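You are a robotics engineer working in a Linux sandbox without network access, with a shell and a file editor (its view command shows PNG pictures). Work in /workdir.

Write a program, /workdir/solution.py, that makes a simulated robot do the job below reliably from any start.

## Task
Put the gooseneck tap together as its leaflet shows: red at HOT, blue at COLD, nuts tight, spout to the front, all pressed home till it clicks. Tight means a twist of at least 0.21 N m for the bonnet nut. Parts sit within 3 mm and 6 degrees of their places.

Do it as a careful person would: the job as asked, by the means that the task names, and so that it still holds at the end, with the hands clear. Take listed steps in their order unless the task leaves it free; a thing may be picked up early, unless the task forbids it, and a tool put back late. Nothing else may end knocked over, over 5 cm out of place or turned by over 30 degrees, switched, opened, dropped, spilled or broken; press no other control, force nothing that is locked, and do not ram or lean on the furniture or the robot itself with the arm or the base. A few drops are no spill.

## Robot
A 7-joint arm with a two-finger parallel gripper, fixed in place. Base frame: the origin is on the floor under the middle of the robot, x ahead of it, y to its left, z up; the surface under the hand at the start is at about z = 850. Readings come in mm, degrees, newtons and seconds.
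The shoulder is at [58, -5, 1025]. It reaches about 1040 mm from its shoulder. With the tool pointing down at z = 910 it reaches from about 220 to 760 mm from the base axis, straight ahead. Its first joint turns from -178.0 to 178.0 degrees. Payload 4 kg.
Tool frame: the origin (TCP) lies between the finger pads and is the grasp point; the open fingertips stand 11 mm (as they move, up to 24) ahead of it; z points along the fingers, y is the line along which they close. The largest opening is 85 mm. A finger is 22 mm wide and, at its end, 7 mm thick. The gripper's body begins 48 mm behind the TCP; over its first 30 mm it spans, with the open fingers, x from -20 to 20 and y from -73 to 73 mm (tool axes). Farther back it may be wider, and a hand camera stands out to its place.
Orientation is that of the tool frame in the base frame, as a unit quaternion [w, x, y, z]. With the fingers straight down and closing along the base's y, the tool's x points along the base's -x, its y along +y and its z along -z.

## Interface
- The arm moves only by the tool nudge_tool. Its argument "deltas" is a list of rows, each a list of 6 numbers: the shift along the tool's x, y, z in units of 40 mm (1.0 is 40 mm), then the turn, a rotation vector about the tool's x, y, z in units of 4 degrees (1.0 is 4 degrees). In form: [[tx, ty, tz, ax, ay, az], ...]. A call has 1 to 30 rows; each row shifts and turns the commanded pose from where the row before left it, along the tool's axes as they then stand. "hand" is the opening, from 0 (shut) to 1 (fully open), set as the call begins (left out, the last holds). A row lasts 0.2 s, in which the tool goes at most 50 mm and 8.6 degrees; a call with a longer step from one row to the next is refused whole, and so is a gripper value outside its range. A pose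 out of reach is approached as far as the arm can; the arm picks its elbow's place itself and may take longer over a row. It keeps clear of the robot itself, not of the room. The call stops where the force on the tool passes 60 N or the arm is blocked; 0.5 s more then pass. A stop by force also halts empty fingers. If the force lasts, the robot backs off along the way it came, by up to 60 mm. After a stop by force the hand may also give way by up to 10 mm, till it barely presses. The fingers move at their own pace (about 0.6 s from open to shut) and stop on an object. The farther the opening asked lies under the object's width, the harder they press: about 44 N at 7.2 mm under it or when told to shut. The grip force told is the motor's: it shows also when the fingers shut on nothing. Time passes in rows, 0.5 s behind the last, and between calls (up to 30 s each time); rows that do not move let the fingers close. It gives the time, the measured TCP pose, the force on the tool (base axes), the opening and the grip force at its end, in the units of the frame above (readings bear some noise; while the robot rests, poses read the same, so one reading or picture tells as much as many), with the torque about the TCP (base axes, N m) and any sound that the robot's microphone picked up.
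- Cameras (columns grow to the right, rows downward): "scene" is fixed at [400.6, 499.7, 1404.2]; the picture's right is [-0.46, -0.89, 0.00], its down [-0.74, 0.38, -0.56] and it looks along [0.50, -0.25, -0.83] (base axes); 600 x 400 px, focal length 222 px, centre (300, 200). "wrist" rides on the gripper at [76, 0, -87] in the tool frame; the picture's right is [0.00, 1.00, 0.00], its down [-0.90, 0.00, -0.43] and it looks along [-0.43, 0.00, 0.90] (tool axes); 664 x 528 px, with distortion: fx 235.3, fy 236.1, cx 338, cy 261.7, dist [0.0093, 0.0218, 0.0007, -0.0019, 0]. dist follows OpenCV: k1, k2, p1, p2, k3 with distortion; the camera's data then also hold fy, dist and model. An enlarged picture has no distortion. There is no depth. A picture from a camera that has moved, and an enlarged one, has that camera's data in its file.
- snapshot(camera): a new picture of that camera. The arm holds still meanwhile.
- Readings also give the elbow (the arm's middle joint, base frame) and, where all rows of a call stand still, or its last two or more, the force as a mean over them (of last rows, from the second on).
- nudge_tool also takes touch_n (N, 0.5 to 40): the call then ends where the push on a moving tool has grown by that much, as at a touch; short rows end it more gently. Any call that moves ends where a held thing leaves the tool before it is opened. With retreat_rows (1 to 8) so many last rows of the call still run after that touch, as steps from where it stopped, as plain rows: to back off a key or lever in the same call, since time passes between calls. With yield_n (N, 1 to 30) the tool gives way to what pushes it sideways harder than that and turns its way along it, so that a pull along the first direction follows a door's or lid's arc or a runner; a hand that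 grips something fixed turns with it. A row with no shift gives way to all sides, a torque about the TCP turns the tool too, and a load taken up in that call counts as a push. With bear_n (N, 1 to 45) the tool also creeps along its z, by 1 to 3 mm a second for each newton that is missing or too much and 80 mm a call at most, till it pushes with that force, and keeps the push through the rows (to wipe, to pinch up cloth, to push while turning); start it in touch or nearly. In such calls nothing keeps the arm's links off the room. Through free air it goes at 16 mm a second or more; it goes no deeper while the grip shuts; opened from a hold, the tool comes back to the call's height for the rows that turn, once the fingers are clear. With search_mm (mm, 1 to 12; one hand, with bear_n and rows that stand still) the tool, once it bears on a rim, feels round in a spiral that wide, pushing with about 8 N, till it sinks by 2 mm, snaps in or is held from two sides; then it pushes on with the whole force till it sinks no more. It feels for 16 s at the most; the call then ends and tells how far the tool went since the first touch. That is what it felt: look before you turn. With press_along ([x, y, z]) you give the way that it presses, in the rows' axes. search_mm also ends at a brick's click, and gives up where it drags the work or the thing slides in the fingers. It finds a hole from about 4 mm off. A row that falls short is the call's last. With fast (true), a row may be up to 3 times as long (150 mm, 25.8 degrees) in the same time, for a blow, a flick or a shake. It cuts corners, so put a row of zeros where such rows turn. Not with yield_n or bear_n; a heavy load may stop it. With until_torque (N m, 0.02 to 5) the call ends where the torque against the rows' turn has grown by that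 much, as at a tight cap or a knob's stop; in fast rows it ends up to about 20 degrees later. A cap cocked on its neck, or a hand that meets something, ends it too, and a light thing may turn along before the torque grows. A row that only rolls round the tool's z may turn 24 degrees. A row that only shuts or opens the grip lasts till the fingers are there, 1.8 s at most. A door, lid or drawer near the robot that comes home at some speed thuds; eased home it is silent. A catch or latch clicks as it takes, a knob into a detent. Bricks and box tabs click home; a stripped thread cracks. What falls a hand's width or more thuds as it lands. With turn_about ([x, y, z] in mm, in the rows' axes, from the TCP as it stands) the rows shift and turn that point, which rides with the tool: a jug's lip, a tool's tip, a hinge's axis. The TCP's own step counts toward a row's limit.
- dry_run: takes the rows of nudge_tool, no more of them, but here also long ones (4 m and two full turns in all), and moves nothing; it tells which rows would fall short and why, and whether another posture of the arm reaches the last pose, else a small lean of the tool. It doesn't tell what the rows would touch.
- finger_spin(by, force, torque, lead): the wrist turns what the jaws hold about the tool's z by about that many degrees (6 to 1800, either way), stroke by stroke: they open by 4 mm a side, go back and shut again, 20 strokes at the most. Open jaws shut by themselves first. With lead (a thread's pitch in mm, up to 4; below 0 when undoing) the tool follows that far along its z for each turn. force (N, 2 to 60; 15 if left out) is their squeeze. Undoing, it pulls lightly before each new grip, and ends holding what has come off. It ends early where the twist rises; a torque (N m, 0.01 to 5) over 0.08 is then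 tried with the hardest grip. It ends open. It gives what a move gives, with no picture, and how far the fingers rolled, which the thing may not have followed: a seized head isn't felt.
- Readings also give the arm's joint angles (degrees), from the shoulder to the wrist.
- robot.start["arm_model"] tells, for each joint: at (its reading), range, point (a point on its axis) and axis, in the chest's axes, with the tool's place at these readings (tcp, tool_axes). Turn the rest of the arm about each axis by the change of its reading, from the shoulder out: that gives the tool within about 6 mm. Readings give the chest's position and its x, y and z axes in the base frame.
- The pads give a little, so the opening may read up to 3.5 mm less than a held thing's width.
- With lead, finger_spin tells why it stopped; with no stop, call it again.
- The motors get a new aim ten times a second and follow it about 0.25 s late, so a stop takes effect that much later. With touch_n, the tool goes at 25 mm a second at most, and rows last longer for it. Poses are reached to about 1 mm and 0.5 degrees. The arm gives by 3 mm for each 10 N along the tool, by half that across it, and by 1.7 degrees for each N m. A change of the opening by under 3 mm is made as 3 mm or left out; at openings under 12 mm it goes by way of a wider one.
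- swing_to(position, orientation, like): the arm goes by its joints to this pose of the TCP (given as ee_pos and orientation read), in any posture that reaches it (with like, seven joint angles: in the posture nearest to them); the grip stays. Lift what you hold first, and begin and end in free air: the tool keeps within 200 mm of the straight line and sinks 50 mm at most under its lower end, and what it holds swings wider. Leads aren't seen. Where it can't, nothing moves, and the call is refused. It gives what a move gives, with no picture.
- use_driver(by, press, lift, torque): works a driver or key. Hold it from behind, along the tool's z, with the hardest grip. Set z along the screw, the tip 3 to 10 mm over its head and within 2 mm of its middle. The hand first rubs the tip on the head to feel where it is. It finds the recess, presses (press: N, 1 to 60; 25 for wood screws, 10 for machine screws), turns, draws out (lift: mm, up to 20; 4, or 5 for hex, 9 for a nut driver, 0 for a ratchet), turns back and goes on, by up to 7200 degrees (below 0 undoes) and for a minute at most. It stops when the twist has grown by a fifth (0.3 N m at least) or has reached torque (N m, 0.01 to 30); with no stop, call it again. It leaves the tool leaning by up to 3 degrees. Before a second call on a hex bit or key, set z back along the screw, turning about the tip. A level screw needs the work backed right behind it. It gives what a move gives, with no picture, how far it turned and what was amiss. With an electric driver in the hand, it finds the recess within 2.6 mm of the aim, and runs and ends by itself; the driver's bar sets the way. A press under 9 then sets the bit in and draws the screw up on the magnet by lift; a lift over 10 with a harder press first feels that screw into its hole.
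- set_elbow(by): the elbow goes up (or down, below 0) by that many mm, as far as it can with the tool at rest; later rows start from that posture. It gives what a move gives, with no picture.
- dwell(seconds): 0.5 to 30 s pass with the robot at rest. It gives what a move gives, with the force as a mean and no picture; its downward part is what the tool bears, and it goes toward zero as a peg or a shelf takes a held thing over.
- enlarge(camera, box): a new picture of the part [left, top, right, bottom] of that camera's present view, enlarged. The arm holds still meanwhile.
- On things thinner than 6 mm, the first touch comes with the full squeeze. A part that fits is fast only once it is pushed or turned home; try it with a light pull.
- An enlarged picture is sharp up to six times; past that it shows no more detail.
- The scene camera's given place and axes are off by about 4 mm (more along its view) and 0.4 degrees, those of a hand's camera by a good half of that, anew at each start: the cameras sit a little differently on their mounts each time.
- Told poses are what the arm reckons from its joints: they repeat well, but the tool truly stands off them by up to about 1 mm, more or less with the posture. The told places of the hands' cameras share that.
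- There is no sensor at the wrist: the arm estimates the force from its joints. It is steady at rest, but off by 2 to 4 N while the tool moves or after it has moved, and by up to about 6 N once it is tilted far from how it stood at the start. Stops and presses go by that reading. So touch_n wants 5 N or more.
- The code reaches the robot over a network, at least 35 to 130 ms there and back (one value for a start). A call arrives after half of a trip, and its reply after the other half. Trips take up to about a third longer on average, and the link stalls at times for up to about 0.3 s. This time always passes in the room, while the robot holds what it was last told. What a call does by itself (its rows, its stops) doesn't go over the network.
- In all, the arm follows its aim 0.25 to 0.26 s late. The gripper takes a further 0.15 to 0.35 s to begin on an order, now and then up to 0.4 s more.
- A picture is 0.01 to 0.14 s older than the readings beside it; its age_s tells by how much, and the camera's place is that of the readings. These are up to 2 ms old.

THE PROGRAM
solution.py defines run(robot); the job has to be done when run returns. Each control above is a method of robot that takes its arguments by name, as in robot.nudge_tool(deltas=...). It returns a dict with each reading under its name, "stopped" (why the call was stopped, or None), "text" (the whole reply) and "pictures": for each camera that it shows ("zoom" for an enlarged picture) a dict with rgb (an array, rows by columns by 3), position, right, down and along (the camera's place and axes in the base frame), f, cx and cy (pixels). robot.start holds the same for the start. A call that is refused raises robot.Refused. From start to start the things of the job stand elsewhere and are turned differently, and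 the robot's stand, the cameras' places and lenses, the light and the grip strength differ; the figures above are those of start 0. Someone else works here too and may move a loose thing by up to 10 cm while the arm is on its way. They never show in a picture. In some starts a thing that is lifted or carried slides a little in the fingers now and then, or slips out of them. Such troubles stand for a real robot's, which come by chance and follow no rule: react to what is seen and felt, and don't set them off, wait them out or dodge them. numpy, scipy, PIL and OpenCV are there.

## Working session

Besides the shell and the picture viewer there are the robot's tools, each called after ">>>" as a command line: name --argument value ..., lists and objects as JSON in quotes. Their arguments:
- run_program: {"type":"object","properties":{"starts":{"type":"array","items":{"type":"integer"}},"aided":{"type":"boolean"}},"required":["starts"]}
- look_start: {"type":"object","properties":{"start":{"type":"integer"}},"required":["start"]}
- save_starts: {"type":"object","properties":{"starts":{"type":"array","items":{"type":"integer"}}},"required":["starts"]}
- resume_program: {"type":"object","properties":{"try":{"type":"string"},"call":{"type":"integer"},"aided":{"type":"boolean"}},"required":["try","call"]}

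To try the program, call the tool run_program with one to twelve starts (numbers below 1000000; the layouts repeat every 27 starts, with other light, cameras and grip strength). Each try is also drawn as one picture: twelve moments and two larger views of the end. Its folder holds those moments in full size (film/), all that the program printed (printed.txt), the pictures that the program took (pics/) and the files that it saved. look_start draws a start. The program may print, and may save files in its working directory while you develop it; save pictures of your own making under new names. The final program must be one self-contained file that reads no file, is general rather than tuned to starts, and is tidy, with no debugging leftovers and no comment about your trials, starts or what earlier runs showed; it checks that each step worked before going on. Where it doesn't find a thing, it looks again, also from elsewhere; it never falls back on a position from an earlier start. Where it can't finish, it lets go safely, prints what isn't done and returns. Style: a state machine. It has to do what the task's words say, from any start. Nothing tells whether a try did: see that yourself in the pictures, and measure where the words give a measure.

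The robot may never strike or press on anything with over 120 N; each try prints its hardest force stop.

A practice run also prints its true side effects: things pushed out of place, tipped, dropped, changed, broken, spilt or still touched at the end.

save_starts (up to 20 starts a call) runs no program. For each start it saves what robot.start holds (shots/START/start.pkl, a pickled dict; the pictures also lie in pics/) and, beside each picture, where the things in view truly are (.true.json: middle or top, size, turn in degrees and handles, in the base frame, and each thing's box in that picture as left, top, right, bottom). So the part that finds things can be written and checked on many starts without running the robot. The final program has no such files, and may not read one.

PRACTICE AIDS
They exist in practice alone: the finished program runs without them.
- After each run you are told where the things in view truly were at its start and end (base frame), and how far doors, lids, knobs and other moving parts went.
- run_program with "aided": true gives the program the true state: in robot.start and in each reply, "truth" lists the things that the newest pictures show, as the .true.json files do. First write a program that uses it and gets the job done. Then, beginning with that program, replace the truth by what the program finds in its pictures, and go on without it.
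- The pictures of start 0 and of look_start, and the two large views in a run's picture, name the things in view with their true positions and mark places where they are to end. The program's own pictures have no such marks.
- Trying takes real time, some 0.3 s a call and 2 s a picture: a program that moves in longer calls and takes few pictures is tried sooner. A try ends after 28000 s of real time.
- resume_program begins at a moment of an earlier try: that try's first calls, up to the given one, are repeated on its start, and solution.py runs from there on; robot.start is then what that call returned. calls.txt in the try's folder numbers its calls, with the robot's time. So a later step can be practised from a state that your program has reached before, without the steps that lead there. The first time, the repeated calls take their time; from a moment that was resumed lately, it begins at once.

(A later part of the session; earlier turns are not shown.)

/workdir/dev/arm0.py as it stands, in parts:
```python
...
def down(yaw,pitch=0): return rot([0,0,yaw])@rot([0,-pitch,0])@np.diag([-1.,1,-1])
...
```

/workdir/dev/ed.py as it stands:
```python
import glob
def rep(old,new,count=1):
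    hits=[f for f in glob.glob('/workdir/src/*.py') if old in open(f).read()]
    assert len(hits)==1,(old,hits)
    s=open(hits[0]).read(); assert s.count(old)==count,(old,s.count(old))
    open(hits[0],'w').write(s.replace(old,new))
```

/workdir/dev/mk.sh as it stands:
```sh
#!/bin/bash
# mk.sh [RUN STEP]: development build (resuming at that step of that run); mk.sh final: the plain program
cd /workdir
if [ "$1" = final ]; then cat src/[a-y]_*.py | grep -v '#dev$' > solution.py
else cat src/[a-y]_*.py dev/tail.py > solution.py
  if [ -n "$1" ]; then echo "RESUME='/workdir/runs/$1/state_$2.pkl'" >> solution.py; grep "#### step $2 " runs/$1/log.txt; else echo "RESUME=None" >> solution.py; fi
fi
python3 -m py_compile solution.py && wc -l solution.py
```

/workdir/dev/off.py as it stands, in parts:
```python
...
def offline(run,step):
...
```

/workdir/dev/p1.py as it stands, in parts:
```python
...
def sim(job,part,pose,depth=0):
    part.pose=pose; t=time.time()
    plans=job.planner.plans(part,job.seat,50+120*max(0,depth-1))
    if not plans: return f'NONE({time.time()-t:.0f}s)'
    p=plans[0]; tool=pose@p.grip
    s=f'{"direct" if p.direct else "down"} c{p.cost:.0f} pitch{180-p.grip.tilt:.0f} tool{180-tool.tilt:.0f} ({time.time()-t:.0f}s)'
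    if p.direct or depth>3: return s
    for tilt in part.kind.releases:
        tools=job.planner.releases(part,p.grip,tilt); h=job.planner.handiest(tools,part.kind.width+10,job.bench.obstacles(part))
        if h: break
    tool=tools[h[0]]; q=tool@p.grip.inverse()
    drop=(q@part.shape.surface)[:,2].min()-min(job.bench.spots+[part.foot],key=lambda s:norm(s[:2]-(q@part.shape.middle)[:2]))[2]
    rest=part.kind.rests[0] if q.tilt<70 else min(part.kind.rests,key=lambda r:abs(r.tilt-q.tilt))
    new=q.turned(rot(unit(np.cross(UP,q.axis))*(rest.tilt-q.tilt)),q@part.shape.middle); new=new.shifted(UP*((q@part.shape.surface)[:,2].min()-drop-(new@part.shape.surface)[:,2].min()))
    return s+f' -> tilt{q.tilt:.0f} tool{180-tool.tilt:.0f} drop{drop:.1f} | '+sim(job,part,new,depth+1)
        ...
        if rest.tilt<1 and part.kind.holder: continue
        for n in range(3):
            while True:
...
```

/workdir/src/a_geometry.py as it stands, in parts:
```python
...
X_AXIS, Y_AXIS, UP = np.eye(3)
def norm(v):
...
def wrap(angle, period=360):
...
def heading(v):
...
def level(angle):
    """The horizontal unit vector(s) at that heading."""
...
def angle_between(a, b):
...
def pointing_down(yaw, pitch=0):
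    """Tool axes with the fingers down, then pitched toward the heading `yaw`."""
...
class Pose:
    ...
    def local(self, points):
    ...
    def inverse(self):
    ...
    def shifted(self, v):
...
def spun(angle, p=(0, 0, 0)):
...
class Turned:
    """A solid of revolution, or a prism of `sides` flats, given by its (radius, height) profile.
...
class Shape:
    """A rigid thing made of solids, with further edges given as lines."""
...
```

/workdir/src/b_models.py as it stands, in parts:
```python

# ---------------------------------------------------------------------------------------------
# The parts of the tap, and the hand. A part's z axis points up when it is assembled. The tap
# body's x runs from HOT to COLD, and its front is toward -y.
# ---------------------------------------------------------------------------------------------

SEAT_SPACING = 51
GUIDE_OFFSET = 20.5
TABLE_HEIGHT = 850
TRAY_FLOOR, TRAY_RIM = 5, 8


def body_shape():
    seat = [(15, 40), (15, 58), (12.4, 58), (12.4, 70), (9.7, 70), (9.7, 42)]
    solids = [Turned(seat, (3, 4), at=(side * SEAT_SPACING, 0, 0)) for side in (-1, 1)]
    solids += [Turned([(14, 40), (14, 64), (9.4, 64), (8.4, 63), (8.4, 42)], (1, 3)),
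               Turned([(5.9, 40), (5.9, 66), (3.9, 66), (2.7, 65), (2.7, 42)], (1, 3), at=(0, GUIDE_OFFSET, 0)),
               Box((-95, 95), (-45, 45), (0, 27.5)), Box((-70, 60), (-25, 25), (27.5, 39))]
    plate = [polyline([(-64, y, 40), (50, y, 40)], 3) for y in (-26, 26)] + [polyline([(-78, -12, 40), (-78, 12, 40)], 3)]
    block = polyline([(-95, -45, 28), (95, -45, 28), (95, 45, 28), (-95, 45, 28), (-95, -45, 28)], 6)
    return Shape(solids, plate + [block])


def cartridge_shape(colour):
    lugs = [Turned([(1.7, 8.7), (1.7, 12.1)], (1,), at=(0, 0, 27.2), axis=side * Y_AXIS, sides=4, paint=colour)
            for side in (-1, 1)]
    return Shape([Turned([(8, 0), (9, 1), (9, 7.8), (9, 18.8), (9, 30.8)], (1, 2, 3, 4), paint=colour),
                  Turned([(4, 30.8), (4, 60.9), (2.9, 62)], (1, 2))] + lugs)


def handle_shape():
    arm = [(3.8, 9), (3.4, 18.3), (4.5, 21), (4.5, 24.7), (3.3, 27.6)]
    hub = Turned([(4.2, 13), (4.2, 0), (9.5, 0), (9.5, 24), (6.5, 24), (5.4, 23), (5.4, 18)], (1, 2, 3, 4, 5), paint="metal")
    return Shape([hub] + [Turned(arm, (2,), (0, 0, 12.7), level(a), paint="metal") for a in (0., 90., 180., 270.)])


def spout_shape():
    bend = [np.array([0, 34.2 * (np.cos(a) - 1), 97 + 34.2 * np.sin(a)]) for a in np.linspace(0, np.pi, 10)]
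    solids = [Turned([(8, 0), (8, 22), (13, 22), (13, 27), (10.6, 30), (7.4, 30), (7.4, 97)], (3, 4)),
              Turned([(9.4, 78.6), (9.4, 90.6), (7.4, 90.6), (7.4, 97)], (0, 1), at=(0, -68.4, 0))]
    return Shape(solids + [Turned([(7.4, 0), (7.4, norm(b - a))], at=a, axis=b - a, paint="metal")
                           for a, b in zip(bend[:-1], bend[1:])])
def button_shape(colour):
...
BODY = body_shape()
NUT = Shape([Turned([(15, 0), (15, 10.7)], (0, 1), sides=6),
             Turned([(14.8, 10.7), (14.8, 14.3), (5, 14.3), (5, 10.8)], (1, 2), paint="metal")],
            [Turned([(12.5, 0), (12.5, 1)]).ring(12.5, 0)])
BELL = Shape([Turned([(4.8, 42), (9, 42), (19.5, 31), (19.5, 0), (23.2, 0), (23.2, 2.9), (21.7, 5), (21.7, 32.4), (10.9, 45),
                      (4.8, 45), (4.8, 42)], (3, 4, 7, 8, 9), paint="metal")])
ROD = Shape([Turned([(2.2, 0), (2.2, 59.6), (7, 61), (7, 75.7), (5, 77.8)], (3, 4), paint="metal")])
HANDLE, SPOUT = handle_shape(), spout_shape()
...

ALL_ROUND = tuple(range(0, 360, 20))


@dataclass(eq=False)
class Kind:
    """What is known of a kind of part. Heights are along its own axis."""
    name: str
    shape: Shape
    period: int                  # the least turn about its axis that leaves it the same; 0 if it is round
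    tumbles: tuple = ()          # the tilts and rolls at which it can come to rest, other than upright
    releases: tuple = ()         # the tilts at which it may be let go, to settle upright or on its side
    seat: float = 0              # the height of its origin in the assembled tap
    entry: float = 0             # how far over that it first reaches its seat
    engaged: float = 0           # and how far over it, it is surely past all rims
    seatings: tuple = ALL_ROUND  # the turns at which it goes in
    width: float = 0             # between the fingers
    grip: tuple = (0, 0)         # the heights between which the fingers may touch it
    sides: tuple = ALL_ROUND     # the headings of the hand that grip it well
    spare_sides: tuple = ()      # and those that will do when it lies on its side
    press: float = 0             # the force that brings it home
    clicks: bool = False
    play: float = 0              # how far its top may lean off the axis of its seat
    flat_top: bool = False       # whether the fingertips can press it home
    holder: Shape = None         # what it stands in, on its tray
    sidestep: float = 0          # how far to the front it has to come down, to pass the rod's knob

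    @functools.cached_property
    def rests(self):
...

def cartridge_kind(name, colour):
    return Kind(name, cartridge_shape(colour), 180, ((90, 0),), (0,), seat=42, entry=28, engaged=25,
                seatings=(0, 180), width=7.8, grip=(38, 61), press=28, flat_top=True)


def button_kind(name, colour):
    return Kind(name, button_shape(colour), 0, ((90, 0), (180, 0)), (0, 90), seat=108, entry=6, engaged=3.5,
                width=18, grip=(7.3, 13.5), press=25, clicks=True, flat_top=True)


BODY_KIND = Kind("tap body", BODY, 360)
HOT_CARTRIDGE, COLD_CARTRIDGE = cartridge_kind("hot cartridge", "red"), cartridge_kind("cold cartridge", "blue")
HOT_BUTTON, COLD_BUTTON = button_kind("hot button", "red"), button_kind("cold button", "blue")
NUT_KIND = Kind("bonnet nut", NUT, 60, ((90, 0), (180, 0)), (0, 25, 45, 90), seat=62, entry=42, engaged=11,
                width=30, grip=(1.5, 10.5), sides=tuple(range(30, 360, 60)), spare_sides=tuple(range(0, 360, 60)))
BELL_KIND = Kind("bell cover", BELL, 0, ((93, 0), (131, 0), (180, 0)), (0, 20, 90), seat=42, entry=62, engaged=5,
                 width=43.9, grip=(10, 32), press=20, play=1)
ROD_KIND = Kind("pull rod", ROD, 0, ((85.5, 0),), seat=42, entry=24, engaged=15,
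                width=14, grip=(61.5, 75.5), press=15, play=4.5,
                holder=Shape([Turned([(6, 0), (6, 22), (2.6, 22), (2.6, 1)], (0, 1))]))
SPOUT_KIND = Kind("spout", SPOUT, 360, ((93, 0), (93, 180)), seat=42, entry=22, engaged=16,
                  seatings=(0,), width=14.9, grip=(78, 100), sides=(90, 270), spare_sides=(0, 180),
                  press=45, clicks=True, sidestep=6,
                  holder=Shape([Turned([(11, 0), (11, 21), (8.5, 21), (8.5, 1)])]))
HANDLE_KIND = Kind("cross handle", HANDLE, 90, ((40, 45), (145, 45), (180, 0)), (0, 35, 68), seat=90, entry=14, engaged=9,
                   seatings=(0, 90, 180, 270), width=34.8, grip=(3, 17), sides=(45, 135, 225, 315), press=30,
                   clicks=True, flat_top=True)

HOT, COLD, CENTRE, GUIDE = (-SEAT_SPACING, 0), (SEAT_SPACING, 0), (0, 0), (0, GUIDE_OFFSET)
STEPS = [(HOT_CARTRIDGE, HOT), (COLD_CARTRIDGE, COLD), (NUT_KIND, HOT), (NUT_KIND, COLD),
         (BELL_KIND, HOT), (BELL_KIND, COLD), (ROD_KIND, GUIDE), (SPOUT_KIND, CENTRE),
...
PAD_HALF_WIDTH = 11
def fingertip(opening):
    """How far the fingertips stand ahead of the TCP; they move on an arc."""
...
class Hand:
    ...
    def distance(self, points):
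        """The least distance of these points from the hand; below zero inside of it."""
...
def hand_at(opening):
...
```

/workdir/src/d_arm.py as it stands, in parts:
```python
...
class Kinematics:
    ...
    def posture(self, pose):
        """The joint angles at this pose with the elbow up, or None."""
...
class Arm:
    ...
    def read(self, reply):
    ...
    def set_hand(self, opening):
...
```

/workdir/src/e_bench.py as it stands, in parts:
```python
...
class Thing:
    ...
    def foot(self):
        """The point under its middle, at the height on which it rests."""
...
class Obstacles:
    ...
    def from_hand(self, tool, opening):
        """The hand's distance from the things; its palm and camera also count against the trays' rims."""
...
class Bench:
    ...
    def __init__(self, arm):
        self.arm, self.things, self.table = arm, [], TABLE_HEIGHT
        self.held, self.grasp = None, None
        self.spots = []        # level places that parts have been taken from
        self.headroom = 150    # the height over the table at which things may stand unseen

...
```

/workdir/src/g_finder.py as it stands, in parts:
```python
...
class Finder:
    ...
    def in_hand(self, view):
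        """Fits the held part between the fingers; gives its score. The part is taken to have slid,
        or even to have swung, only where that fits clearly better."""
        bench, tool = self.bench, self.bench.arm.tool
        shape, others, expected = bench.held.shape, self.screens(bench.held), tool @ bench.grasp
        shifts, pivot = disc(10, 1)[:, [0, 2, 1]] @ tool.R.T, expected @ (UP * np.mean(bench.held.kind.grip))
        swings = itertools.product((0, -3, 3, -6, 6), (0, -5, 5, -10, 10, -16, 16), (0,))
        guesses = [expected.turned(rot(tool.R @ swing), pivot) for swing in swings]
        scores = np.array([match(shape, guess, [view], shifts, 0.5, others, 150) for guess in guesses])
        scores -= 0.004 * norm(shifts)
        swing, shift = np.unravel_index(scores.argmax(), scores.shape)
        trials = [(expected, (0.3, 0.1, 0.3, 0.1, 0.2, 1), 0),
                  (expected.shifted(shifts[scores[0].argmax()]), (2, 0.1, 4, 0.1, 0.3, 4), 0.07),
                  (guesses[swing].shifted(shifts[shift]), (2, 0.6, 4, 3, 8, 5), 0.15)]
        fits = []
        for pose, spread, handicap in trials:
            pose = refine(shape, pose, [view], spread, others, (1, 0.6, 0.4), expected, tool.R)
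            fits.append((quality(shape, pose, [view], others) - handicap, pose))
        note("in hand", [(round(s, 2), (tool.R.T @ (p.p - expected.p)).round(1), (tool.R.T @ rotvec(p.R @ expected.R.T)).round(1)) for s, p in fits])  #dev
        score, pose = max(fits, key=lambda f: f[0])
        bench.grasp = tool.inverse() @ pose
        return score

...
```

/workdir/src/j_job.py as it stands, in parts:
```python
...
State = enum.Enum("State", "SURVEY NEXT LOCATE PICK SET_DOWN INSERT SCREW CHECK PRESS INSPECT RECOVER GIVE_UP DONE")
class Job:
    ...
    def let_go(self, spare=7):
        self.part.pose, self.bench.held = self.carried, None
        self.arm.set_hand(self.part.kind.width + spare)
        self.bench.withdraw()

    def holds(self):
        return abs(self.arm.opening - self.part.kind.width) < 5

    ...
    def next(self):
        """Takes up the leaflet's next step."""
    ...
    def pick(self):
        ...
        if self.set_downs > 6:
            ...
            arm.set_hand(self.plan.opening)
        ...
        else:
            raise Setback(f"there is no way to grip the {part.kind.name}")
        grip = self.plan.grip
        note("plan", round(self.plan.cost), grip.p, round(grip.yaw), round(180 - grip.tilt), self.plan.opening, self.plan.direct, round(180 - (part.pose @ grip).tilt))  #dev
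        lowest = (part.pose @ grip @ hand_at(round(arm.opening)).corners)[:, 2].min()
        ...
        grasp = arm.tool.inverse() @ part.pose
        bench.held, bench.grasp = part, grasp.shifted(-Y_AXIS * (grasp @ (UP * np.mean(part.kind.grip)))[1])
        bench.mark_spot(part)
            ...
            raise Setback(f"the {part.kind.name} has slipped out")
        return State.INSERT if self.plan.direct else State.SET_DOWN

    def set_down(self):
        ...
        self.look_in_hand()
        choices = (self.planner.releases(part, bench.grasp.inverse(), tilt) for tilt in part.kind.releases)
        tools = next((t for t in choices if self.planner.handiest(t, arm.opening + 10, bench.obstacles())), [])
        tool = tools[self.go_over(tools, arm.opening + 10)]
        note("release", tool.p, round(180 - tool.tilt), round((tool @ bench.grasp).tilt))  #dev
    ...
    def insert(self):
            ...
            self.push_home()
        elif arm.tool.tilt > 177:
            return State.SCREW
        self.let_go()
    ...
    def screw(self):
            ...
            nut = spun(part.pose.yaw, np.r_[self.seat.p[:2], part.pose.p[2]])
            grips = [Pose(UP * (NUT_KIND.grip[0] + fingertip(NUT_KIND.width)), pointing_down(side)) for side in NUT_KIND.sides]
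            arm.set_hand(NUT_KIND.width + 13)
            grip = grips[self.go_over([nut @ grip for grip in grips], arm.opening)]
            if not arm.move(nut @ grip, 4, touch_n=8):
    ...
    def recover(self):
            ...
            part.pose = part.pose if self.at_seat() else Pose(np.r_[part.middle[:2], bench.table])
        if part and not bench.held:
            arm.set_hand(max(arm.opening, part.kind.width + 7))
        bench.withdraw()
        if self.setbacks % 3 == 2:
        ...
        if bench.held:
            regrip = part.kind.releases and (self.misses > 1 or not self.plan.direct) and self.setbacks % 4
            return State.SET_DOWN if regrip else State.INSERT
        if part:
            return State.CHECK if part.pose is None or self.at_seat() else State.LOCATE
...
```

```bash
cd /workdir/dev; cat > e2.py <<'EOF'
from ed import rep
rep('''ALL_ROUND = tuple(range(0, 360, 20))

''','''ALL_ROUND = tuple(range(0, 360, 20))


@dataclass(eq=False)
class Hold:
    """A way for the fingers to close on a part."""
    width: float                 # between the fingers
    span: tuple                  # the heights between which they may touch it
    sides: tuple = ALL_ROUND     # the headings of the hand, in the part's frame
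    cost: float = 0              # how much less sure it is than the part's best hold

    @property
    def centre(self):
        return UP * np.mean(self.span)

''')
rep('''    releases: tuple = ()         # the tilts at which it may be let go, to settle upright or on its side
''','''    releases: tuple = ()         # the tilts at which it may be let go, to settle into one of its rests
    holds: tuple = ()
''')
rep('''    width: float = 0             # between the fingers
    grip: tuple = (0, 0)         # the heights between which the fingers may touch it
    sides: tuple = ALL_ROUND     # the headings of the hand that grip it well
    spare_sides: tuple = ()      # and those that will do when it lies on its side
''','')
s=open('/workdir/src/b_models.py').read()
a=s.index('def cartridge_kind'); b=s.index('HOT, COLD, CENTRE')
s=s[:a]+'''def cartridge_kind(name, colour):
    return Kind(name, cartridge_shape(colour), 180, tumbles=((90, 0),), releases=(0, 90), holds=(Hold(7.8, (38, 61)),),
                seat=42, entry=28, engaged=25, seatings=(0, 180), press=28, flat_top=True)


def button_kind(name, colour):
    return Kind(name, button_shape(colour), 0, tumbles=((90, 0), (180, 0)), releases=(0, 90),
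                holds=(Hold(18, (7.3, 13.5)),), seat=108, entry=6, engaged=3.5, press=25, clicks=True, flat_top=True)


BODY_KIND = Kind("tap body", BODY, 360)
HOT_CARTRIDGE, COLD_CARTRIDGE = cartridge_kind("hot cartridge", "red"), cartridge_kind("cold cartridge", "blue")
HOT_BUTTON, COLD_BUTTON = button_kind("hot button", "red"), button_kind("cold button", "blue")
NUT_HOLD = Hold(30, (1.5, 10.5), tuple(range(30, 360, 60)))
NUT_KIND = Kind("bonnet nut", NUT, 60, tumbles=((90, 0), (180, 0)), releases=(0, 25, 45, 90),
                holds=(NUT_HOLD, Hold(34.4, (1.5, 10.5), tuple(range(0, 360, 60)), 30)), seat=62, entry=42, engaged=11)
BELL_KIND = Kind("bell cover", BELL, 0, tumbles=((93, 0), (131, 0), (180, 0)), releases=(0, 20, 93),
                 holds=(Hold(43.9, (10, 32)),), seat=42, entry=62, engaged=5, press=20, play=1)
ROD_KIND = Kind("pull rod", ROD, 0, tumbles=((85.5, 0),), releases=(85.5,), holds=(Hold(14, (61.5, 75.5)),),
                seat=42, entry=24, engaged=15, press=15, play=4.5,
                holder=Shape([Turned([(6, 0), (6, 22), (2.6, 22), (2.6, 1)], (0, 1))]))
SPOUT_KIND = Kind("spout", SPOUT, 360, tumbles=((93, 0), (93, 180)), releases=(93,),
                  holds=(Hold(14.9, (78, 100), (90, 270)), Hold(14.9, (78, 100), (0, 180), 60)),
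                  seat=42, entry=22, engaged=16, seatings=(0,), press=45, clicks=True, sidestep=6,
                  holder=Shape([Turned([(11, 0), (11, 21), (8.5, 21), (8.5, 1)])]))
HANDLE_KIND = Kind("cross handle", HANDLE, 90, tumbles=((40, 45), (145, 45), (180, 0)), releases=(0, 35, 72, 180),
                   holds=(Hold(34.8, (3, 17), (45, 135, 225, 315)), Hold(55.2, (9.5, 16), (0, 90, 180, 270), 60)),
                   seat=90, entry=14, engaged=9, seatings=(0, 90, 180, 270), press=30, clicks=True, flat_top=True)

'''+s[b:]
open('/workdir/src/b_models.py','w').write(s)

open('/workdir/src/h_planner.py','w').write('''

# ---------------------------------------------------------------------------------------------
# Choosing grips
# ---------------------------------------------------------------------------------------------

# `release` is the tilt at which the part is to be set down, or None if it goes straight to its seat.
Plan = collections.namedtuple("Plan", "cost hold grip opening release")


class Planner:
    """A grip is the tool's pose in the part's frame. The hand always comes straight down to it."""
    STEEPEST = 62    # the most that the hand may be pitched close to the table

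    def __init__(self, bench):
        self.bench, self.kinematics = bench, bench.arm.kinematics

    def strain(self, tool, opening, obstacles):
        """How awkward it is to come down to this pose: 0 if easy, infinite if it can't be done."""
        margin = min(self.kinematics.margin(self.kinematics.posture(tool.shifted(UP * rise))) for rise in (0, 85))
        if margin < 7:
            return np.inf
        room = min(obstacles.from_hand(tool.shifted(UP * rise), opening) for rise in (0, 20, 45, 80))
        return np.inf if room < 1 else max(0, 25 - margin) + 4 * max(0, 9 - room)

    def handiest(self, tools, opening, obstacles):
        """The indices of those tool poses that can be reached, the handiest first."""
        costs = [self.strain(tool, opening, obstacles) + 0.02 * abs(wrap(tool.yaw - self.bench.arm.tool.yaw))
                 for tool in tools]
        return [i for i in np.argsort(costs) if costs[i] < np.inf]

    @staticmethod
    def sides(part):
        """The holds, each with a heading of the hand, at which the fingers close on the part level."""
        high_side, sides = heading(part.pose.R[2]), []
        for hold in part.kind.holds:
            if not 14 < part.pose.tilt < 166:
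                sides += [(hold, side) for side in hold.sides]
            elif hold.sides is ALL_ROUND:
                sides += [(hold, high_side), (hold, high_side + 180)]
            else:
                sides += [(hold, side) for side in hold.sides if abs(wrap(side - high_side, 180)) < 16]
        return sides

    def grip(self, part, hold, R, rest, drop):
        """The grip with these tool axes at which the pads cover most of the part, or None. The fingertips stay
        off the surface it lies on, and reach at most `drop` under zero when it is brought to the pose `rest`."""
        if angle_between(part.pose.R @ R[:, 2], -UP) > self.STEEPEST:
            return None
        tip = fingertip(hold.width)
        across, depth = (g.ravel() for g in np.meshgrid(np.arange(-14, 14.1, 1), np.arange(-3, 14.1, 0.5)))
        places = hold.centre - np.outer(across, R[:, 0]) - np.outer(tip - depth, R[:, 2])
        corners = places[:, None] + np.array([(-PAD_HALF_WIDTH, 0, tip), (PAD_HALF_WIDTH, 0, tip)]) @ R.T
        on_pad = (np.outer(np.linspace(*hold.span, 9), UP) - places[:, None]) @ R
        margins = np.minimum(PAD_HALF_WIDTH - np.abs(on_pad[..., 0]), tip - on_pad[..., 2])
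        contact = np.clip(margins / 3, 0, 1).mean(1) * np.ptp(hold.span)
        under = np.maximum(-(rest @ corners)[..., 2].min(1), 0)
        allowed = (under <= drop + 0.01) & ((part.pose @ corners)[..., 2].min(1) > part.foot[2] + 1.2)
        merit = contact - 0.3 * under - 0.05 * np.hypot(across, depth - 8)
        merit[~allowed | (contact < 2.5)] = -np.inf
        grip = Pose(places[merit.argmax()], R)
        if merit.max() == -np.inf or hand_at(round(hold.width + 7)).distance(grip.local(part.kind.shape.surface)) < 0.5:
            return None
        return grip

    def plan(self, part, hold, grip, obstacles, cost, release):
        """The plan to take the part by this grip, with the fingers as wide as there is room for."""
        tool = part.pose @ grip
        cost += hold.cost + 0.02 * abs(wrap(tool.yaw - self.bench.arm.tool.yaw))
        cost += sum(60 * (tool.R.T @ failed)[1, 1] ** 20 * max(tool.axis @ failed[:, 2], 0) ** 6
                    for failed in part.failed_grips)
        plans = [Plan(cost + self.strain(tool, opening, obstacles) + extra, hold, grip, opening, release)
                 for opening, extra in ((hold.width + 13, 0), (hold.width + 7, 6))]
        return min(plans, key=lambda plan: plan.cost)

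    def plans_to_seat(self, part, seat, obstacles):
        """Grips by which the part can be put straight into its seat. The more they lean, the less exact they are."""
        kind, plans, at_seat = part.kind, [], {}
        for lean in (0, 12, 24, 30, 36, 48, 60, 70, 80):
            if min([plan.cost for plan in plans], default=np.inf) < lean ** 2 / 10:
                break
            for pitch, (hold, side) in itertools.product({-lean, lean}, self.sides(part)):
                grip = self.grip(part, hold, pointing_down(side, pitch), Pose(-UP * hold.span[0]), 0)
                if grip is None:
                    continue
                keys = [(hold, pitch, round(side + turn) % 360) for turn in kind.seatings]
                for key, turn in zip(keys, kind.seatings):
                    if key not in at_seat:
                        at_seat[key] = self.strain(seat @ spun(turn) @ grip, hold.width + 7, obstacles)
                cost = lean ** 2 / 10 + min(at_seat[key] for key in keys)
                if cost < np.inf:
                    plans.append(self.plan(part, hold, grip, obstacles, cost, None))
        return plans

    @staticmethod
    def laid(kind, grip, tilt):
        """The part's pose when the hand pitches it to that tilt and it touches a floor at zero."""
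        pitch = np.degrees(np.arctan2(-grip.R[2, 0], -grip.R[2, 2]))
        pose = Pose((0, 0, 0), pointing_down(0, pitch - np.copysign(tilt, pitch)) @ grip.R.T)
        return pose.shifted(-np.r_[(pose @ kind.shape.middle)[:2], (pose @ kind.shape.surface)[:, 2].min()])

    def spots(self, part, obstacles):
        """The few places at which the part is best set down."""
        spots = [spot for spot in self.bench.spots if obstacles.tree.query(spot + UP * 10)[0] > part.shape.radius + 5]
        spots = sorted(spots, key=lambda spot: abs(norm(spot[:2]) - 540) + 2 * max(0, 450 - spot[0]))[:3]
        return spots + [part.foot] * bool(part.foot[2] < self.bench.table + TRAY_RIM and len(spots) < 3)

    def releases(self, part, hold, grip, tilt, obstacles):
        """Tool poses that set the part down at that tilt. A part that is laid on its side is to point
        where the hand can come from, to stand it up."""
        laid = self.laid(part.kind, grip, tilt)
        if 180 - (laid @ grip).tilt > self.STEEPEST:
            return []
        laid = laid.shifted(UP * max(0, 1.2 - (laid @ grip @ hand_at(round(hold.width)).corners)[:, 2].min()))
        poses = [spun(yaw, spot) @ laid for spot in self.spots(part, obstacles) for yaw in range(0, 360, 30)]
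        if 80 < tilt < 100:
            regrips = [Pose(pose @ hold.centre, pointing_down(heading(-pose.axis), 55)) for pose in poses]
            poses = [pose for pose, tool in zip(poses, regrips) if self.strain(tool, hold.width + 7, obstacles) < 25]
        return [pose @ grip for pose in poses]

    def plans_to_set_down(self, part, obstacles, toll, plans):
        """Adds grips by which the part can be set down nearer to upright, or else at a handier spot."""
        now, at_spot = part.pose.tilt, {}
        for tilt, lean in itertools.product(part.kind.releases, (0, 12, 24, 36, 45, 53, 60)):
            base = toll + tilt / 2 + lean ** 2 / 100 + 60 * (tilt > max(now - 35, 0))
            if tilt > now + 45 or min([plan.cost for plan in plans], default=np.inf) < base:
                continue
            pitches = {round(sign * (now + way * lean)) for sign in (-1, 1) for way in (-1, 1)}
            pitches = [pitch for pitch in pitches if abs(abs(pitch) - tilt) <= self.STEEPEST and abs(pitch) <= 180]
            for pitch, (hold, side) in itertools.product(pitches, self.sides(part)):
                R = pointing_down(side, pitch)
                rest = self.laid(part.kind, Pose((0, 0, 0), R), tilt).shifted(-UP * 1.2)
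                grip = self.grip(part, hold, R, rest, 7 if tilt else 1)
                if grip is None:
                    continue
                plan = self.plan(part, hold, grip, obstacles, base + (abs(pitch) - tilt) ** 2 / 100, tilt)
                if plan.cost < np.inf and (hold, pitch, tilt) not in at_spot:
                    tools = self.releases(part, hold, grip, tilt, obstacles)
                    strains = [self.strain(tool, hold.width + 10, obstacles) for tool in tools]
                    at_spot[hold, pitch, tilt] = min(strains, default=np.inf)
                plans.append(plan._replace(cost=plan.cost + at_spot.get((hold, pitch, tilt), np.inf)))
        return plans

    def plans(self, part, seat, toll):
        """All ways to take the part, the handiest first. `toll` is the cost of setting it down on the way."""
        obstacles = self.bench.obstacles(part)
        plans = self.plans_to_set_down(part, obstacles, toll, self.plans_to_seat(part, seat, obstacles))
        return sorted((plan for plan in plans if plan.cost < np.inf), key=lambda plan: plan.cost)
''')
rep('''expected @ (UP * np.mean(bench.held.kind.grip))''','''expected @ bench.hold.centre''')
rep('''        self.held, self.grasp = None, None
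''','''        self.held, self.hold, self.grasp = None, None, None    # the part in the hand, how, and its pose in the tool's frame
''')
rep('''self.arm.set_hand(self.part.kind.width + spare)''','''self.arm.set_hand(self.bench.hold.width + spare)''')
rep('''abs(self.arm.opening - self.part.kind.width) < 5''','''abs(self.arm.opening - self.bench.hold.width) < 5''')
rep('''        grip = self.plan.grip
''','''        grip, bench.hold = self.plan.grip, self.plan.hold
''')
rep('''self.plan.opening, self.plan.direct, round''','''self.plan.opening, self.plan.release, round''')
rep('''(grasp @ (UP * np.mean(part.kind.grip)))[1])''','''(grasp @ bench.hold.centre)[1])''')
rep('''State.INSERT if self.plan.direct else State.SET_DOWN''','''State.INSERT if self.plan.release is None else State.SET_DOWN''')
rep('''        choices = (self.planner.releases(part, bench.grasp.inverse(), tilt) for tilt in part.kind.releases)
        tools = next((t for t in choices if self.planner.handiest(t, arm.opening + 10, bench.obstacles())), [])
''','''        tilts, obstacles = [t for t in part.kind.releases if t >= (self.plan.release or 0)], bench.obstacles()
        choices = (self.planner.releases(part, bench.hold, bench.grasp.inverse(), tilt, obstacles) for tilt in tilts)
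        tools = next((tools for tools in choices if self.planner.handiest(tools, arm.opening + 10, obstacles)), [])
''')
rep('''            grips = [Pose(UP * (NUT_KIND.grip[0] + fingertip(NUT_KIND.width)), pointing_down(side)) for side in NUT_KIND.sides]
            arm.set_hand(NUT_KIND.width + 13)
''','''            bench.hold = hold = NUT_HOLD
            grips = [Pose(UP * (hold.span[0] + fingertip(hold.width)), pointing_down(side)) for side in hold.sides]
            arm.set_hand(hold.width + 13)
''')
rep('''        elif arm.tool.tilt > 177:
''','''        elif arm.tool.tilt > 177 and bench.hold is NUT_HOLD:
''')
rep('''        if part and not bench.held:
            arm.set_hand(max(arm.opening, part.kind.width + 7))
''','''        if bench.hold and not bench.held:
            arm.set_hand(max(arm.opening, bench.hold.width + 7))
''')
rep('''            regrip = part.kind.releases and (self.misses > 1 or not self.plan.direct) and self.setbacks % 4
            return State.SET_DOWN if regrip else State.INSERT
''','''            regrip = self.plan.release is not None or self.misses > (3 if part.kind.holder else 1)
            return State.SET_DOWN if regrip and self.setbacks % 4 else State.INSERT
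''')
EOF
python3 e2.py && ./mk.sh && python3 - <<'EOF'
s=open('p1.py').read()
s=s.replace('"direct" if p.direct else "down"','"direct" if p.release is None else "down"').replace('if p.direct or','if p.release is None or')
s=s.replace('''    for tilt in part.kind.releases:
        tools=job.planner.releases(part,p.grip,tilt); h=job.planner.handiest(tools,part.kind.width+10,job.bench.obstacles(part))
        if h: break
''','''    ob=job.bench.obstacles(part); tools=job.planner.releases(part,p.hold,p.grip,p.release,ob); h=job.planner.handiest(tools,p.hold.width+10,ob)
''').replace('q.tilt<70','q.tilt<78').replace('c{p.cost:.0f}','c{p.cost:.0f} w{p.hold.width:.0f}').replace("for n in range(3):","for n in range(3*(rest.tilt>1)):")
open('p1.py','w').write(s)
EOF
(timeout 500 python3 p1.py 1 "(0,2,4)" > o1.txt 2>&1 &) ; timeout 500 python3 p1.py 2 "(6,7,8,10)" > o2.txt 2>&1; while pgrep -f p1.py >/dev/null; do sleep 2; done; cat o1.txt o2.txt
```

```text
1867 solution.py
hot cartridge 90 [387. 302.] direct c659 w8 pitch80 tool10 (1s)
hot cartridge 90 [489. -70.] direct c662 w8 pitch80 tool10 (1s)
hot cartridge 90 [611. 285.] down c100 w8 pitch54 tool36 (1s) -> tilt0 tool54 drop0.0 | direct c0 w8 pitch0 tool0 (0s)
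bonnet nut 90 [446. -54.] down c116 w34 pitch66 tool24 (3s) -> tilt45 tool21 drop0.0 | direct c12 w30 pitch0 tool0 (0s)
bonnet nut 90 [504. -80.] down c116 w34 pitch78 tool12 (8s) -> tilt45 tool33 drop0.0 | direct c11 w30 pitch0 tool0 (0s)
bonnet nut 90 [390. 167.] down c132 w34 pitch90 tool0 (4s) -> tilt45 tool45 drop0.0 | direct c12 w30 pitch0 tool0 (1s)
bonnet nut 180 [395. 235.] NONE(4s)
bonnet nut 180 [416. 342.] NONE(4s)
bonnet nut 180 [569. -35.] NONE(3s)
bell cover 93 [ 426. -101.] down c99 w44 pitch69 tool24 (2s) -> tilt20 tool49 drop0.0 | direct c0 w44 pitch0 tool0 (0s)
bell cover 93 [611. -60.] down c97 w44 pitch69 tool24 (2s) -> tilt20 tool49 drop0.0 | direct c0 w44 pitch0 tool0 (0s)
bell cover 93 [386. 254.] down c87 w44 pitch57 tool36 (2s) -> tilt20 tool37 drop0.0 | direct c0 w44 pitch0 tool0 (0s)
bell cover 131 [439. 311.] NONE(2s)
bell cover 131 [381.   7.] NONE(1s)
bell cover 131 [405. 230.] down c132 w44 pitch71 tool60 (4s) -> tilt20 tool51 drop0.0 | direct c0 w44 pitch0 tool0 (0s)
bell cover 180 [554. 242.] NONE(3s)
bell cover 180 [588. 229.] NONE(3s)
bell cover 180 [619.  -4.] NONE(3s)
pull rod 86 [402. 210.] direct c509 w14 pitch70 tool15 (5s)
pull rod 86 [ 425. -117.] direct c169 w14 pitch36 tool49 (4s)
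pull rod 86 [484. 252.] direct c67 w14 pitch24 tool61 (0s)
spout 93 [532. 430.] direct c332 w15 pitch48 tool45 (4s)
spout 93 [503. 385.] NONE(5s)
spout 93 [456. 405.] direct c213 w15 pitch36 tool57 (6s)
spout 93 [428. 381.] NONE(3s)
spout 93 [485. 385.] NONE(1s)
spout 93 [490. 389.] direct c227 w15 pitch36 tool57 (6s)
cross handle 40 [421. -41.] down c77 w35 pitch40 tool0 (1s) -> tilt0 tool40 drop0.4 | direct c7 w35 pitch0 tool0 (0s)
cross handle 40 [ 407. -138.] direct c16 w35 pitch0 tool40 (0s)
cross handle 40 [404. 120.] down c77 w35 pitch40 tool0 (1s) -> tilt0 tool40 drop0.4 | direct c7 w35 pitch0 tool0 (0s)
cross handle 145 [451. 406.] down c127 w35 pitch133 tool12 (1s) -> tilt72 tool61 drop0.0 | direct c7 w35 pitch0 tool0 (0s)
cross handle 145 [383.  28.] down c231 w35 pitch145 tool0 (0s) -> tilt180 tool35 drop0.0 | down c200 w35 pitch180 tool0 (2s) -> tilt180 tool0 drop0.0 | down c320 w35 pitch180 tool0 (2s) -> tilt180 tool0 drop0.0 | down c440 w35 pitch180 tool0 (2s) -> tilt180 tool0 drop0.0 | down c560 w35 pitch180 tool0 (2s)
cross handle 145 [579. -84.] down c128 w35 pitch133 tool12 (1s) -> tilt72 tool61 drop0.0 | direct c7 w35 pitch0 tool0 (0s)
cross handle 180 [616. 118.] down c208 w35 pitch168 tool12 (3s) -> tilt180 tool12 drop0.0 | down c200 w35 pitch180 tool0 (2s) -> tilt180 tool0 drop0.0 | down c320 w35 pitch180 tool0 (2s) -> tilt180 tool0 drop0.0 | down c440 w35 pitch180 tool0 (2s) -> tilt180 tool0 drop0.0 | down c560 w35 pitch180 tool0 (2s)
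cross handle 180 [392.  84.] down c213 w35 pitch180 tool0 (4s) -> tilt180 tool0 drop0.0 | down c200 w35 pitch180 tool0 (1s) -> tilt180 tool0 drop0.0 | down c320 w35 pitch180 tool0 (2s) -> tilt180 tool0 drop0.0 | down c440 w35 pitch180 tool0 (2s) -> tilt180 tool0 drop0.0 | down c560 w35 pitch180 tool0 (2s)
cross handle 180 [ 506. -146.] down c202 w35 pitch180 tool0 (3s) -> tilt180 tool0 drop0.0 | down c200 w35 pitch180 tool0 (2s) -> tilt180 tool0 drop0.0 | down c320 w35 pitch180 tool0 (2s) -> tilt180 tool0 drop0.0 | down c440 w35 pitch180 tool0 (2s) -> tilt180 tool0 drop0.0 | down c560 w35 pitch180 tool0 (2s)
hot button 90 [ 611. -114.] down c108 w18 pitch54 tool36 (1s) -> tilt0 tool54 drop0.6 | direct c22 w18 pitch0 tool0 (1s)
hot button 90 [515. 312.] direct c672 w18 pitch80 tool10 (2s)
hot button 90 [424. 124.] direct c715 w18 pitch80 tool10 (1s)
hot button 180 [597. 370.] NONE(2s)
hot button 180 [393. 436.] NONE(2s)
hot button 180 [401.   3.] NONE(2s)
```

```bash
cd /workdir/dev; cat > p2.py <<'EOF'
from off import *
job=offline('014_start22',4); K=job.arm.kinematics; ob=Obstacles([],job.bench.table)
print(K.limits, job.bench.spots)
for pitch in (36,45,55,-36,-45):
    print('pitch',pitch,'room',[round(ob.from_hand(Pose((500,0,850+z),pointing_down(0,pitch)),25),1) for z in (5,10,20)])
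    for r in (400,480,560,640,720):
        row=[]
        for yaw in range(0,360,30):
            tool=Pose((r,0,862),pointing_down(yaw,pitch)); js=[K.posture(tool.shifted(UP*z)) for z in (0,85)]
            m=min(K.margin(j) for j in js); j=min(js,key=K.margin)
            row.append('   -   ' if j is None else f'{m:4.0f}/{np.minimum(j-K.limits[:,0],K.limits[:,1]-j).argmin()+1} ')
        print(r,''.join(row))
EOF
python3 p2.py
```

```text
[[-175.  175.]
 [-126.  126.]
 [-175.  175.]
 [  14.  132.]
 [-175.  175.]
 [-117.  117.]
 [-175.  175.]] [array([387.08, 341.72, 855.03]), array([388.48, 341.8 , 856.02]), array([365.41, 176.36, 850.1 ]), array([499.68, 315.42, 856.12]), array([508.82, 437.09, 855.64])]
pitch 36 room [np.float64(2.6), np.float64(7.6), np.float64(17.6)]
400  -25/4  -17/4   -1/4   15/4   29/4   26/6   22/6   26/6   29/4   15/4   -1/4  -17/4 
480  -11/4   -4/4   11/4   29/4   29/6   17/6   12/6   17/6   29/6   29/4   11/4   -4/4 
560   -4/7    9/4   25/4   40/6   20/6    4/6   -3/6    4/6   20/6   41/6   25/4    9/4 
640   -5/7   24/4   41/4   34/6    6/6    -      -      -      6/6   34/6   41/4   24/4 
720   -5/7   40/4   53/4   19/4    -      -      -      -      -     19/4   53/4   40/4 
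pitch 45 room [np.float64(-16.6), np.float64(-11.6), np.float64(-1.6)]
400  -35/4  -22/4   -2/4   18/4   28/6   17/6   13/6   17/6   28/6   18/4   -2/4  -22/4 
480  -19/4  -10/4   10/4   31/4   21/6    7/6    1/6    7/6   21/6   31/4   10/4  -10/4 
560   -5/4    4/4   23/4   35/6   12/6   -9/6  -23/6   -9/6   12/6   35/6   23/4    4/4 
640   -5/7   18/4   39/4   29/6   -5/6    -      -      -     -5/6   29/6   39/4   18/4 
720   -5/7   33/4   54/6  -45/4    -      -      -      -      -    -45/4   54/6   33/4 
pitch 55 room [np.float64(-37.4), np.float64(-32.4), np.float64(-22.4)]
400    -    -26/4   -2/4   21/4   21/6    9/6    4/6    9/6   21/6   21/4   -1/4  -26/4 
480  -28/4  -14/4   10/4   33/6   13/6   -3/6  -11/6   -3/6   13/6   33/6   10/4  -14/4 
560  -12/4   -1/4   22/4   29/6    4/6    -      -      -      4/6   30/6   23/4   -1/4 
640   -5/7   13/4   37/4   24/6    -      -      -      -      -     24/6   37/4   13/4 
720   -5/7   28/4   51/6   14/4    -      -      -      -      -     14/4   51/6   28/4 
pitch -36 room [np.float64(24.2), np.float64(29.2), np.float64(39.2)]
400   -5/7    9/7   21/7   15/4   -1/4  -17/4  -25/4  -17/4   -1/4   15/4   20/7    9/7 
480   -5/7   12/7   27/7   29/4   11/4   -4/4  -11/4   -4/4   11/4   29/4   26/7   12/7 
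560   -5/7    4/6   20/6   41/6   25/4    9/4    3/4    9/4   25/4   40/6   20/6    4/6 
640    -      -      6/6   34/6   41/4   24/4   17/4   24/4   41/4   34/6    6/6    -   
720    -      -      -     19/4   53/4   40/4   33/4   40/4   53/4   19/4    -      -   
pitch -45 room [np.float64(16.9), np.float64(21.9), np.float64(31.9)]
400   -5/7    8/7   18/7   18/4   -2/4  -22/4  -35/4  -22/4   -2/4   18/4   17/7    8/7 
480   -5/7    7/6   21/6   30/7   10/4  -10/4  -19/4  -10/4   10/4   30/7   21/6    7/6 
560  -23/6   -9/6   12/6   35/6   23/4    4/4   -5/4    3/4   23/4   35/6   12/6   -9/6 
640    -      -     -5/6   29/6   39/4   18/4    9/4   18/4   39/4   29/6   -5/6    -   
720    -      -      -    -45/4   54/6   33/4   25/4   33/4   54/6  -45/4    -      -   
```

```bash
cd /workdir/dev; python3 - <<'EOF'
from ed import rep
rep("pointing_down(heading(-pose.axis), 55)","pointing_down(heading(pose.axis), -55)")
rep("releases=(0, 35, 72, 180)","releases=(0, 35, 77, 180)")
EOF
(timeout 550 python3 p1.py 1 "(0,2,4)" > o1.txt 2>&1 &) ; timeout 550 python3 p1.py 2 "(6,7,8,10)" > o2.txt 2>&1; while pgrep -f p1.py >/dev/null; do sleep 2; done; cat o1.txt o2.txt | cut -c1-260
```

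```text
hot cartridge 90 [387. 302.] down c158 w8 pitch90 tool0 (1s) -> tilt90 tool0 drop0.0 | down c96 w8 pitch37 tool53 (1s) -> tilt0 tool37 drop0.0 | direct c0 w8 pitch0 tool0 (0s)
hot cartridge 90 [489. -70.] down c161 w8 pitch102 tool12 (1s) -> tilt90 tool12 drop0.0 | down c103 w8 pitch45 tool45 (1s) -> tilt0 tool45 drop0.0 | direct c1 w8 pitch0 tool0 (0s)
hot cartridge 90 [611. 285.] down c100 w8 pitch54 tool36 (1s) -> tilt0 tool54 drop0.0 | direct c0 w8 pitch0 tool0 (0s)
bonnet nut 90 [446. -54.] down c116 w34 pitch66 tool24 (3s) -> tilt45 tool21 drop0.0 | direct c12 w30 pitch0 tool0 (0s)
bonnet nut 90 [504. -80.] down c116 w34 pitch78 tool12 (8s) -> tilt45 tool33 drop0.0 | direct c11 w30 pitch0 tool0 (0s)
bonnet nut 90 [390. 167.] down c132 w34 pitch90 tool0 (3s) -> tilt45 tool45 drop0.0 | direct c12 w30 pitch0 tool0 (0s)
bonnet nut 180 [395. 235.] down c139 w30 pitch144 tool36 (5s) -> tilt90 tool54 drop1.7 | down c84 w30 pitch66 tool24 (5s) -> tilt45 tool21 drop0.0 | direct c11 w30 pitch0 tool0 (0s)
bonnet nut 180 [416. 342.] down c138 w30 pitch144 tool36 (4s) -> tilt90 tool54 drop1.7 | down c84 w30 pitch66 tool24 (6s) -> tilt45 tool21 drop0.0 | direct c11 w30 pitch0 tool0 (0s)
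bonnet nut 180 [569. -35.] down c168 w30 pitch144 tool36 (3s) -> tilt90 tool54 drop1.7 | down c84 w30 pitch66 tool24 (5s) -> tilt45 tool21 drop0.0 | direct c11 w30 pitch0 tool0 (0s)
bell cover 93 [ 426. -101.] down c99 w44 pitch69 tool24 (1s) -> tilt20 tool49 drop0.0 | direct c0 w44 pitch0 tool0 (0s)
bell cover 93 [611. -60.] down c97 w44 pitch69 tool24 (2s) -> tilt20 tool49 drop0.0 | direct c0 w44 pitch0 tool0 (0s)
bell cover 93 [386. 254.] down c87 w44 pitch57 tool36 (2s) -> tilt20 tool37 drop0.0 | direct c0 w44 pitch0 tool0 (0s)
bell cover 131 [439. 311.] down c107 w44 pitch119 tool12 (3s) -> tilt93 tool26 drop0.0 | down c87 w44 pitch57 tool36 (3s) -> tilt20 tool37 drop0.0 | direct c0 w44 pitch0 tool0 (0s)
bell cover 131 [381.   7.] down c132 w44 pitch143 tool12 (2s) -> tilt93 tool50 drop0.0 | down c88 w44 pitch57 tool36 (3s) -> tilt20 tool37 drop0.0 | direct c0 w44 pitch0 tool0 (0s)
bell cover 131 [405. 230.] down c107 w44 pitch119 tool12 (3s) -> tilt93 tool26 drop0.0 | down c87 w44 pitch57 tool36 (3s) -> tilt20 tool37 drop0.0 | direct c0 w44 pitch0 tool0 (0s)
bell cover 180 [554. 242.] down c135 w44 pitch135 tool45 (4s) -> tilt93 tool42 drop0.0 | down c87 w44 pitch57 tool36 (3s) -> tilt20 tool37 drop0.0 | direct c0 w44 pitch0 tool0 (0s)
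bell cover 180 [588. 229.] down c137 w44 pitch135 tool45 (4s) -> tilt93 tool42 drop0.0 | down c87 w44 pitch57 tool36 (4s) -> tilt20 tool37 drop0.0 | direct c0 w44 pitch0 tool0 (0s)
bell cover 180 [619.  -4.] down c135 w44 pitch135 tool45 (4s) -> tilt93 tool42 drop0.0 | down c87 w44 pitch57 tool36 (3s) -> tilt20 tool37 drop0.0 | direct c0 w44 pitch0 tool0 (0s)
pull rod 86 [402. 210.] down c160 w14 pitch98 tool12 (4s) -> tilt85 tool12 drop0.0 | direct c150 w14 pitch36 tool50 (1s)
pull rod 86 [ 425. -117.] down c164 w14 pitch97 tool12 (4s) -> tilt86 tool12 drop0.0 | direct c150 w14 pitch36 tool50 (1s)
pull rod 86 [484. 252.] direct c67 w14 pitch24 tool61 (0s)
spout 93 [532. 430.] down c219 w15 pitch93 tool0 (5s) -> tilt93 tool0 drop0.0 | down c217 w15 pitch93 tool0 (8s) -> tilt93 tool0 drop0.0 | direct c225 w15 pitch36 tool57 (0s)
spout 93 [503. 385.] down c218 w15 pitch93 tool0 (6s) -> tilt93 tool0 drop0.0 | down c217 w15 pitch93 tool0 (8s) -> tilt93 tool0 drop0.0 | direct c225 w15 pitch36 tool57 (0s)
spout 93 [456. 405.] direct c213 w15 pitch36 tool57 (6s)
spout 93 [428. 381.] down c219 w15 pitch93 tool0 (3s) -> tilt93 tool0 drop0.0 | down c217 w15 pitch93 tool0 (5s) -> tilt93 tool0 drop0.0 | direct c252 w15 pitch36 tool57 (0s)
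spout 93 [485. 385.] down c219 w15 pitch93 tool0 (2s) -> tilt93 tool0 drop0.0 | down c217 w15 pitch93 tool0 (6s) -> tilt93 tool0 drop0.0 | direct c252 w15 pitch36 tool57 (0s)
spout 93 [490. 389.] down c218 w15 pitch93 tool0 (7s) -> tilt93 tool0 drop0.0 | down c217 w15 pitch93 tool0 (6s) -> tilt93 tool0 drop0.0 | direct c252 w15 pitch36 tool57 (0s)
cross handle 40 [421. -41.] down c77 w35 pitch40 tool0 (1s) -> tilt0 tool40 drop0.4 | direct c7 w35 pitch0 tool0 (0s)
cross handle 40 [ 407. -138.] direct c16 w35 pitch0 tool40 (0s)
cross handle 40 [404. 120.] down c77 w35 pitch40 tool0 (1s) -> tilt0 tool40 drop0.4 | direct c7 w35 pitch0 tool0 (0s)
cross handle 145 [451. 406.] down c123 w35 pitch133 tool12 (1s) -> tilt77 tool56 drop0.0 | direct c7 w35 pitch0 tool0 (0s)
cross handle 145 [383.  28.] down c231 w35 pitch145 tool0 (0s) -> tilt180 tool35 drop0.0 | down c143 w35 pitch135 tool45 (2s) -> tilt77 tool58 drop0.0 | direct c7 w35 pitch0 tool0 (0s)
cross handle 145 [579. -84.] down c124 w35 pitch133 tool12 (1s) -> tilt77 tool56 drop0.0 | direct c7 w35 pitch0 tool0 (0s)
cross handle 180 [616. 118.] down c208 w35 pitch168 tool12 (4s) -> tilt180 tool12 drop0.0 | down c154 w35 pitch135 tool45 (3s) -> tilt77 tool58 drop0.0 | direct c7 w35 pitch0 tool0 (0s)
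cross handle 180 [392.  84.] down c165 w35 pitch135 tool45 (2s) -> tilt77 tool58 drop0.0 | direct c7 w35 pitch0 tool0 (0s)
cross handle 180 [ 506. -146.] down c174 w35 pitch135 tool45 (3s) -> tilt77 tool58 drop0.0 | direct c7 w35 pitch0 tool0 (0s)
hot button 90 [ 611. -114.] down c108 w18 pitch54 tool36 (2s) -> tilt0 tool54 drop0.6 | direct c22 w18 pitch0 tool0 (1s)
hot button 90 [515. 312.] down c158 w18 pitch90 tool0 (2s) -> tilt90 tool0 drop0.0 | down c99 w18 pitch54 tool36 (1s) -> tilt0 tool54 drop0.6 | direct c22 w18 pitch0 tool0 (1s)
hot button 90 [424. 124.] down c206 w18 pitch78 tool12 (1s) -> tilt90 tool12 drop0.0 | down c99 w18 pitch54 tool36 (1s) -> tilt0 tool54 drop0.6 | direct c22 w18 pitch0 tool0 (1s)
hot button 180 [597. 370.] down c137 w18 pitch135 tool45 (2s) -> tilt90 tool45 drop6.7 | down c99 w18 pitch54 tool36 (1s) -> tilt0 tool54 drop0.6 | direct c22 w18 pitch0 tool0 (1s)
hot button 180 [393. 436.] down c137 w18 pitch135 tool45 (2s) -> tilt90 tool45 drop6.7 | down c99 w18 pitch54 tool36 (1s) -> tilt0 tool54 drop0.6 | direct c22 w18 pitch0 tool0 (1s)
hot button 180 [401.   3.] down c140 w18 pitch135 tool45 (2s) -> tilt90 tool45 drop6.8 | down c99 w18 pitch54 tool36 (1s) -> tilt0 tool54 drop0.6 | direct c22 w18 pitch0 tool0 (1s)
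```

```bash
cd /workdir/dev; python3 - <<'EOF'
from ed import rep
rep("+ 60 * (tilt > max(now - 35, 0))","+ 100 * (tilt > max(now - 35, 0))")
rep("return abs(self.arm.opening - self.bench.hold.width) < 5","return -5 < self.arm.opening - self.bench.hold.width < 7")
rep("self.arm.set_hand(self.bench.hold.width + spare)","self.arm.set_hand(max(self.bench.hold.width, self.arm.opening) + spare)")
EOF
./mk.sh
```

```text
1867 solution.py
```

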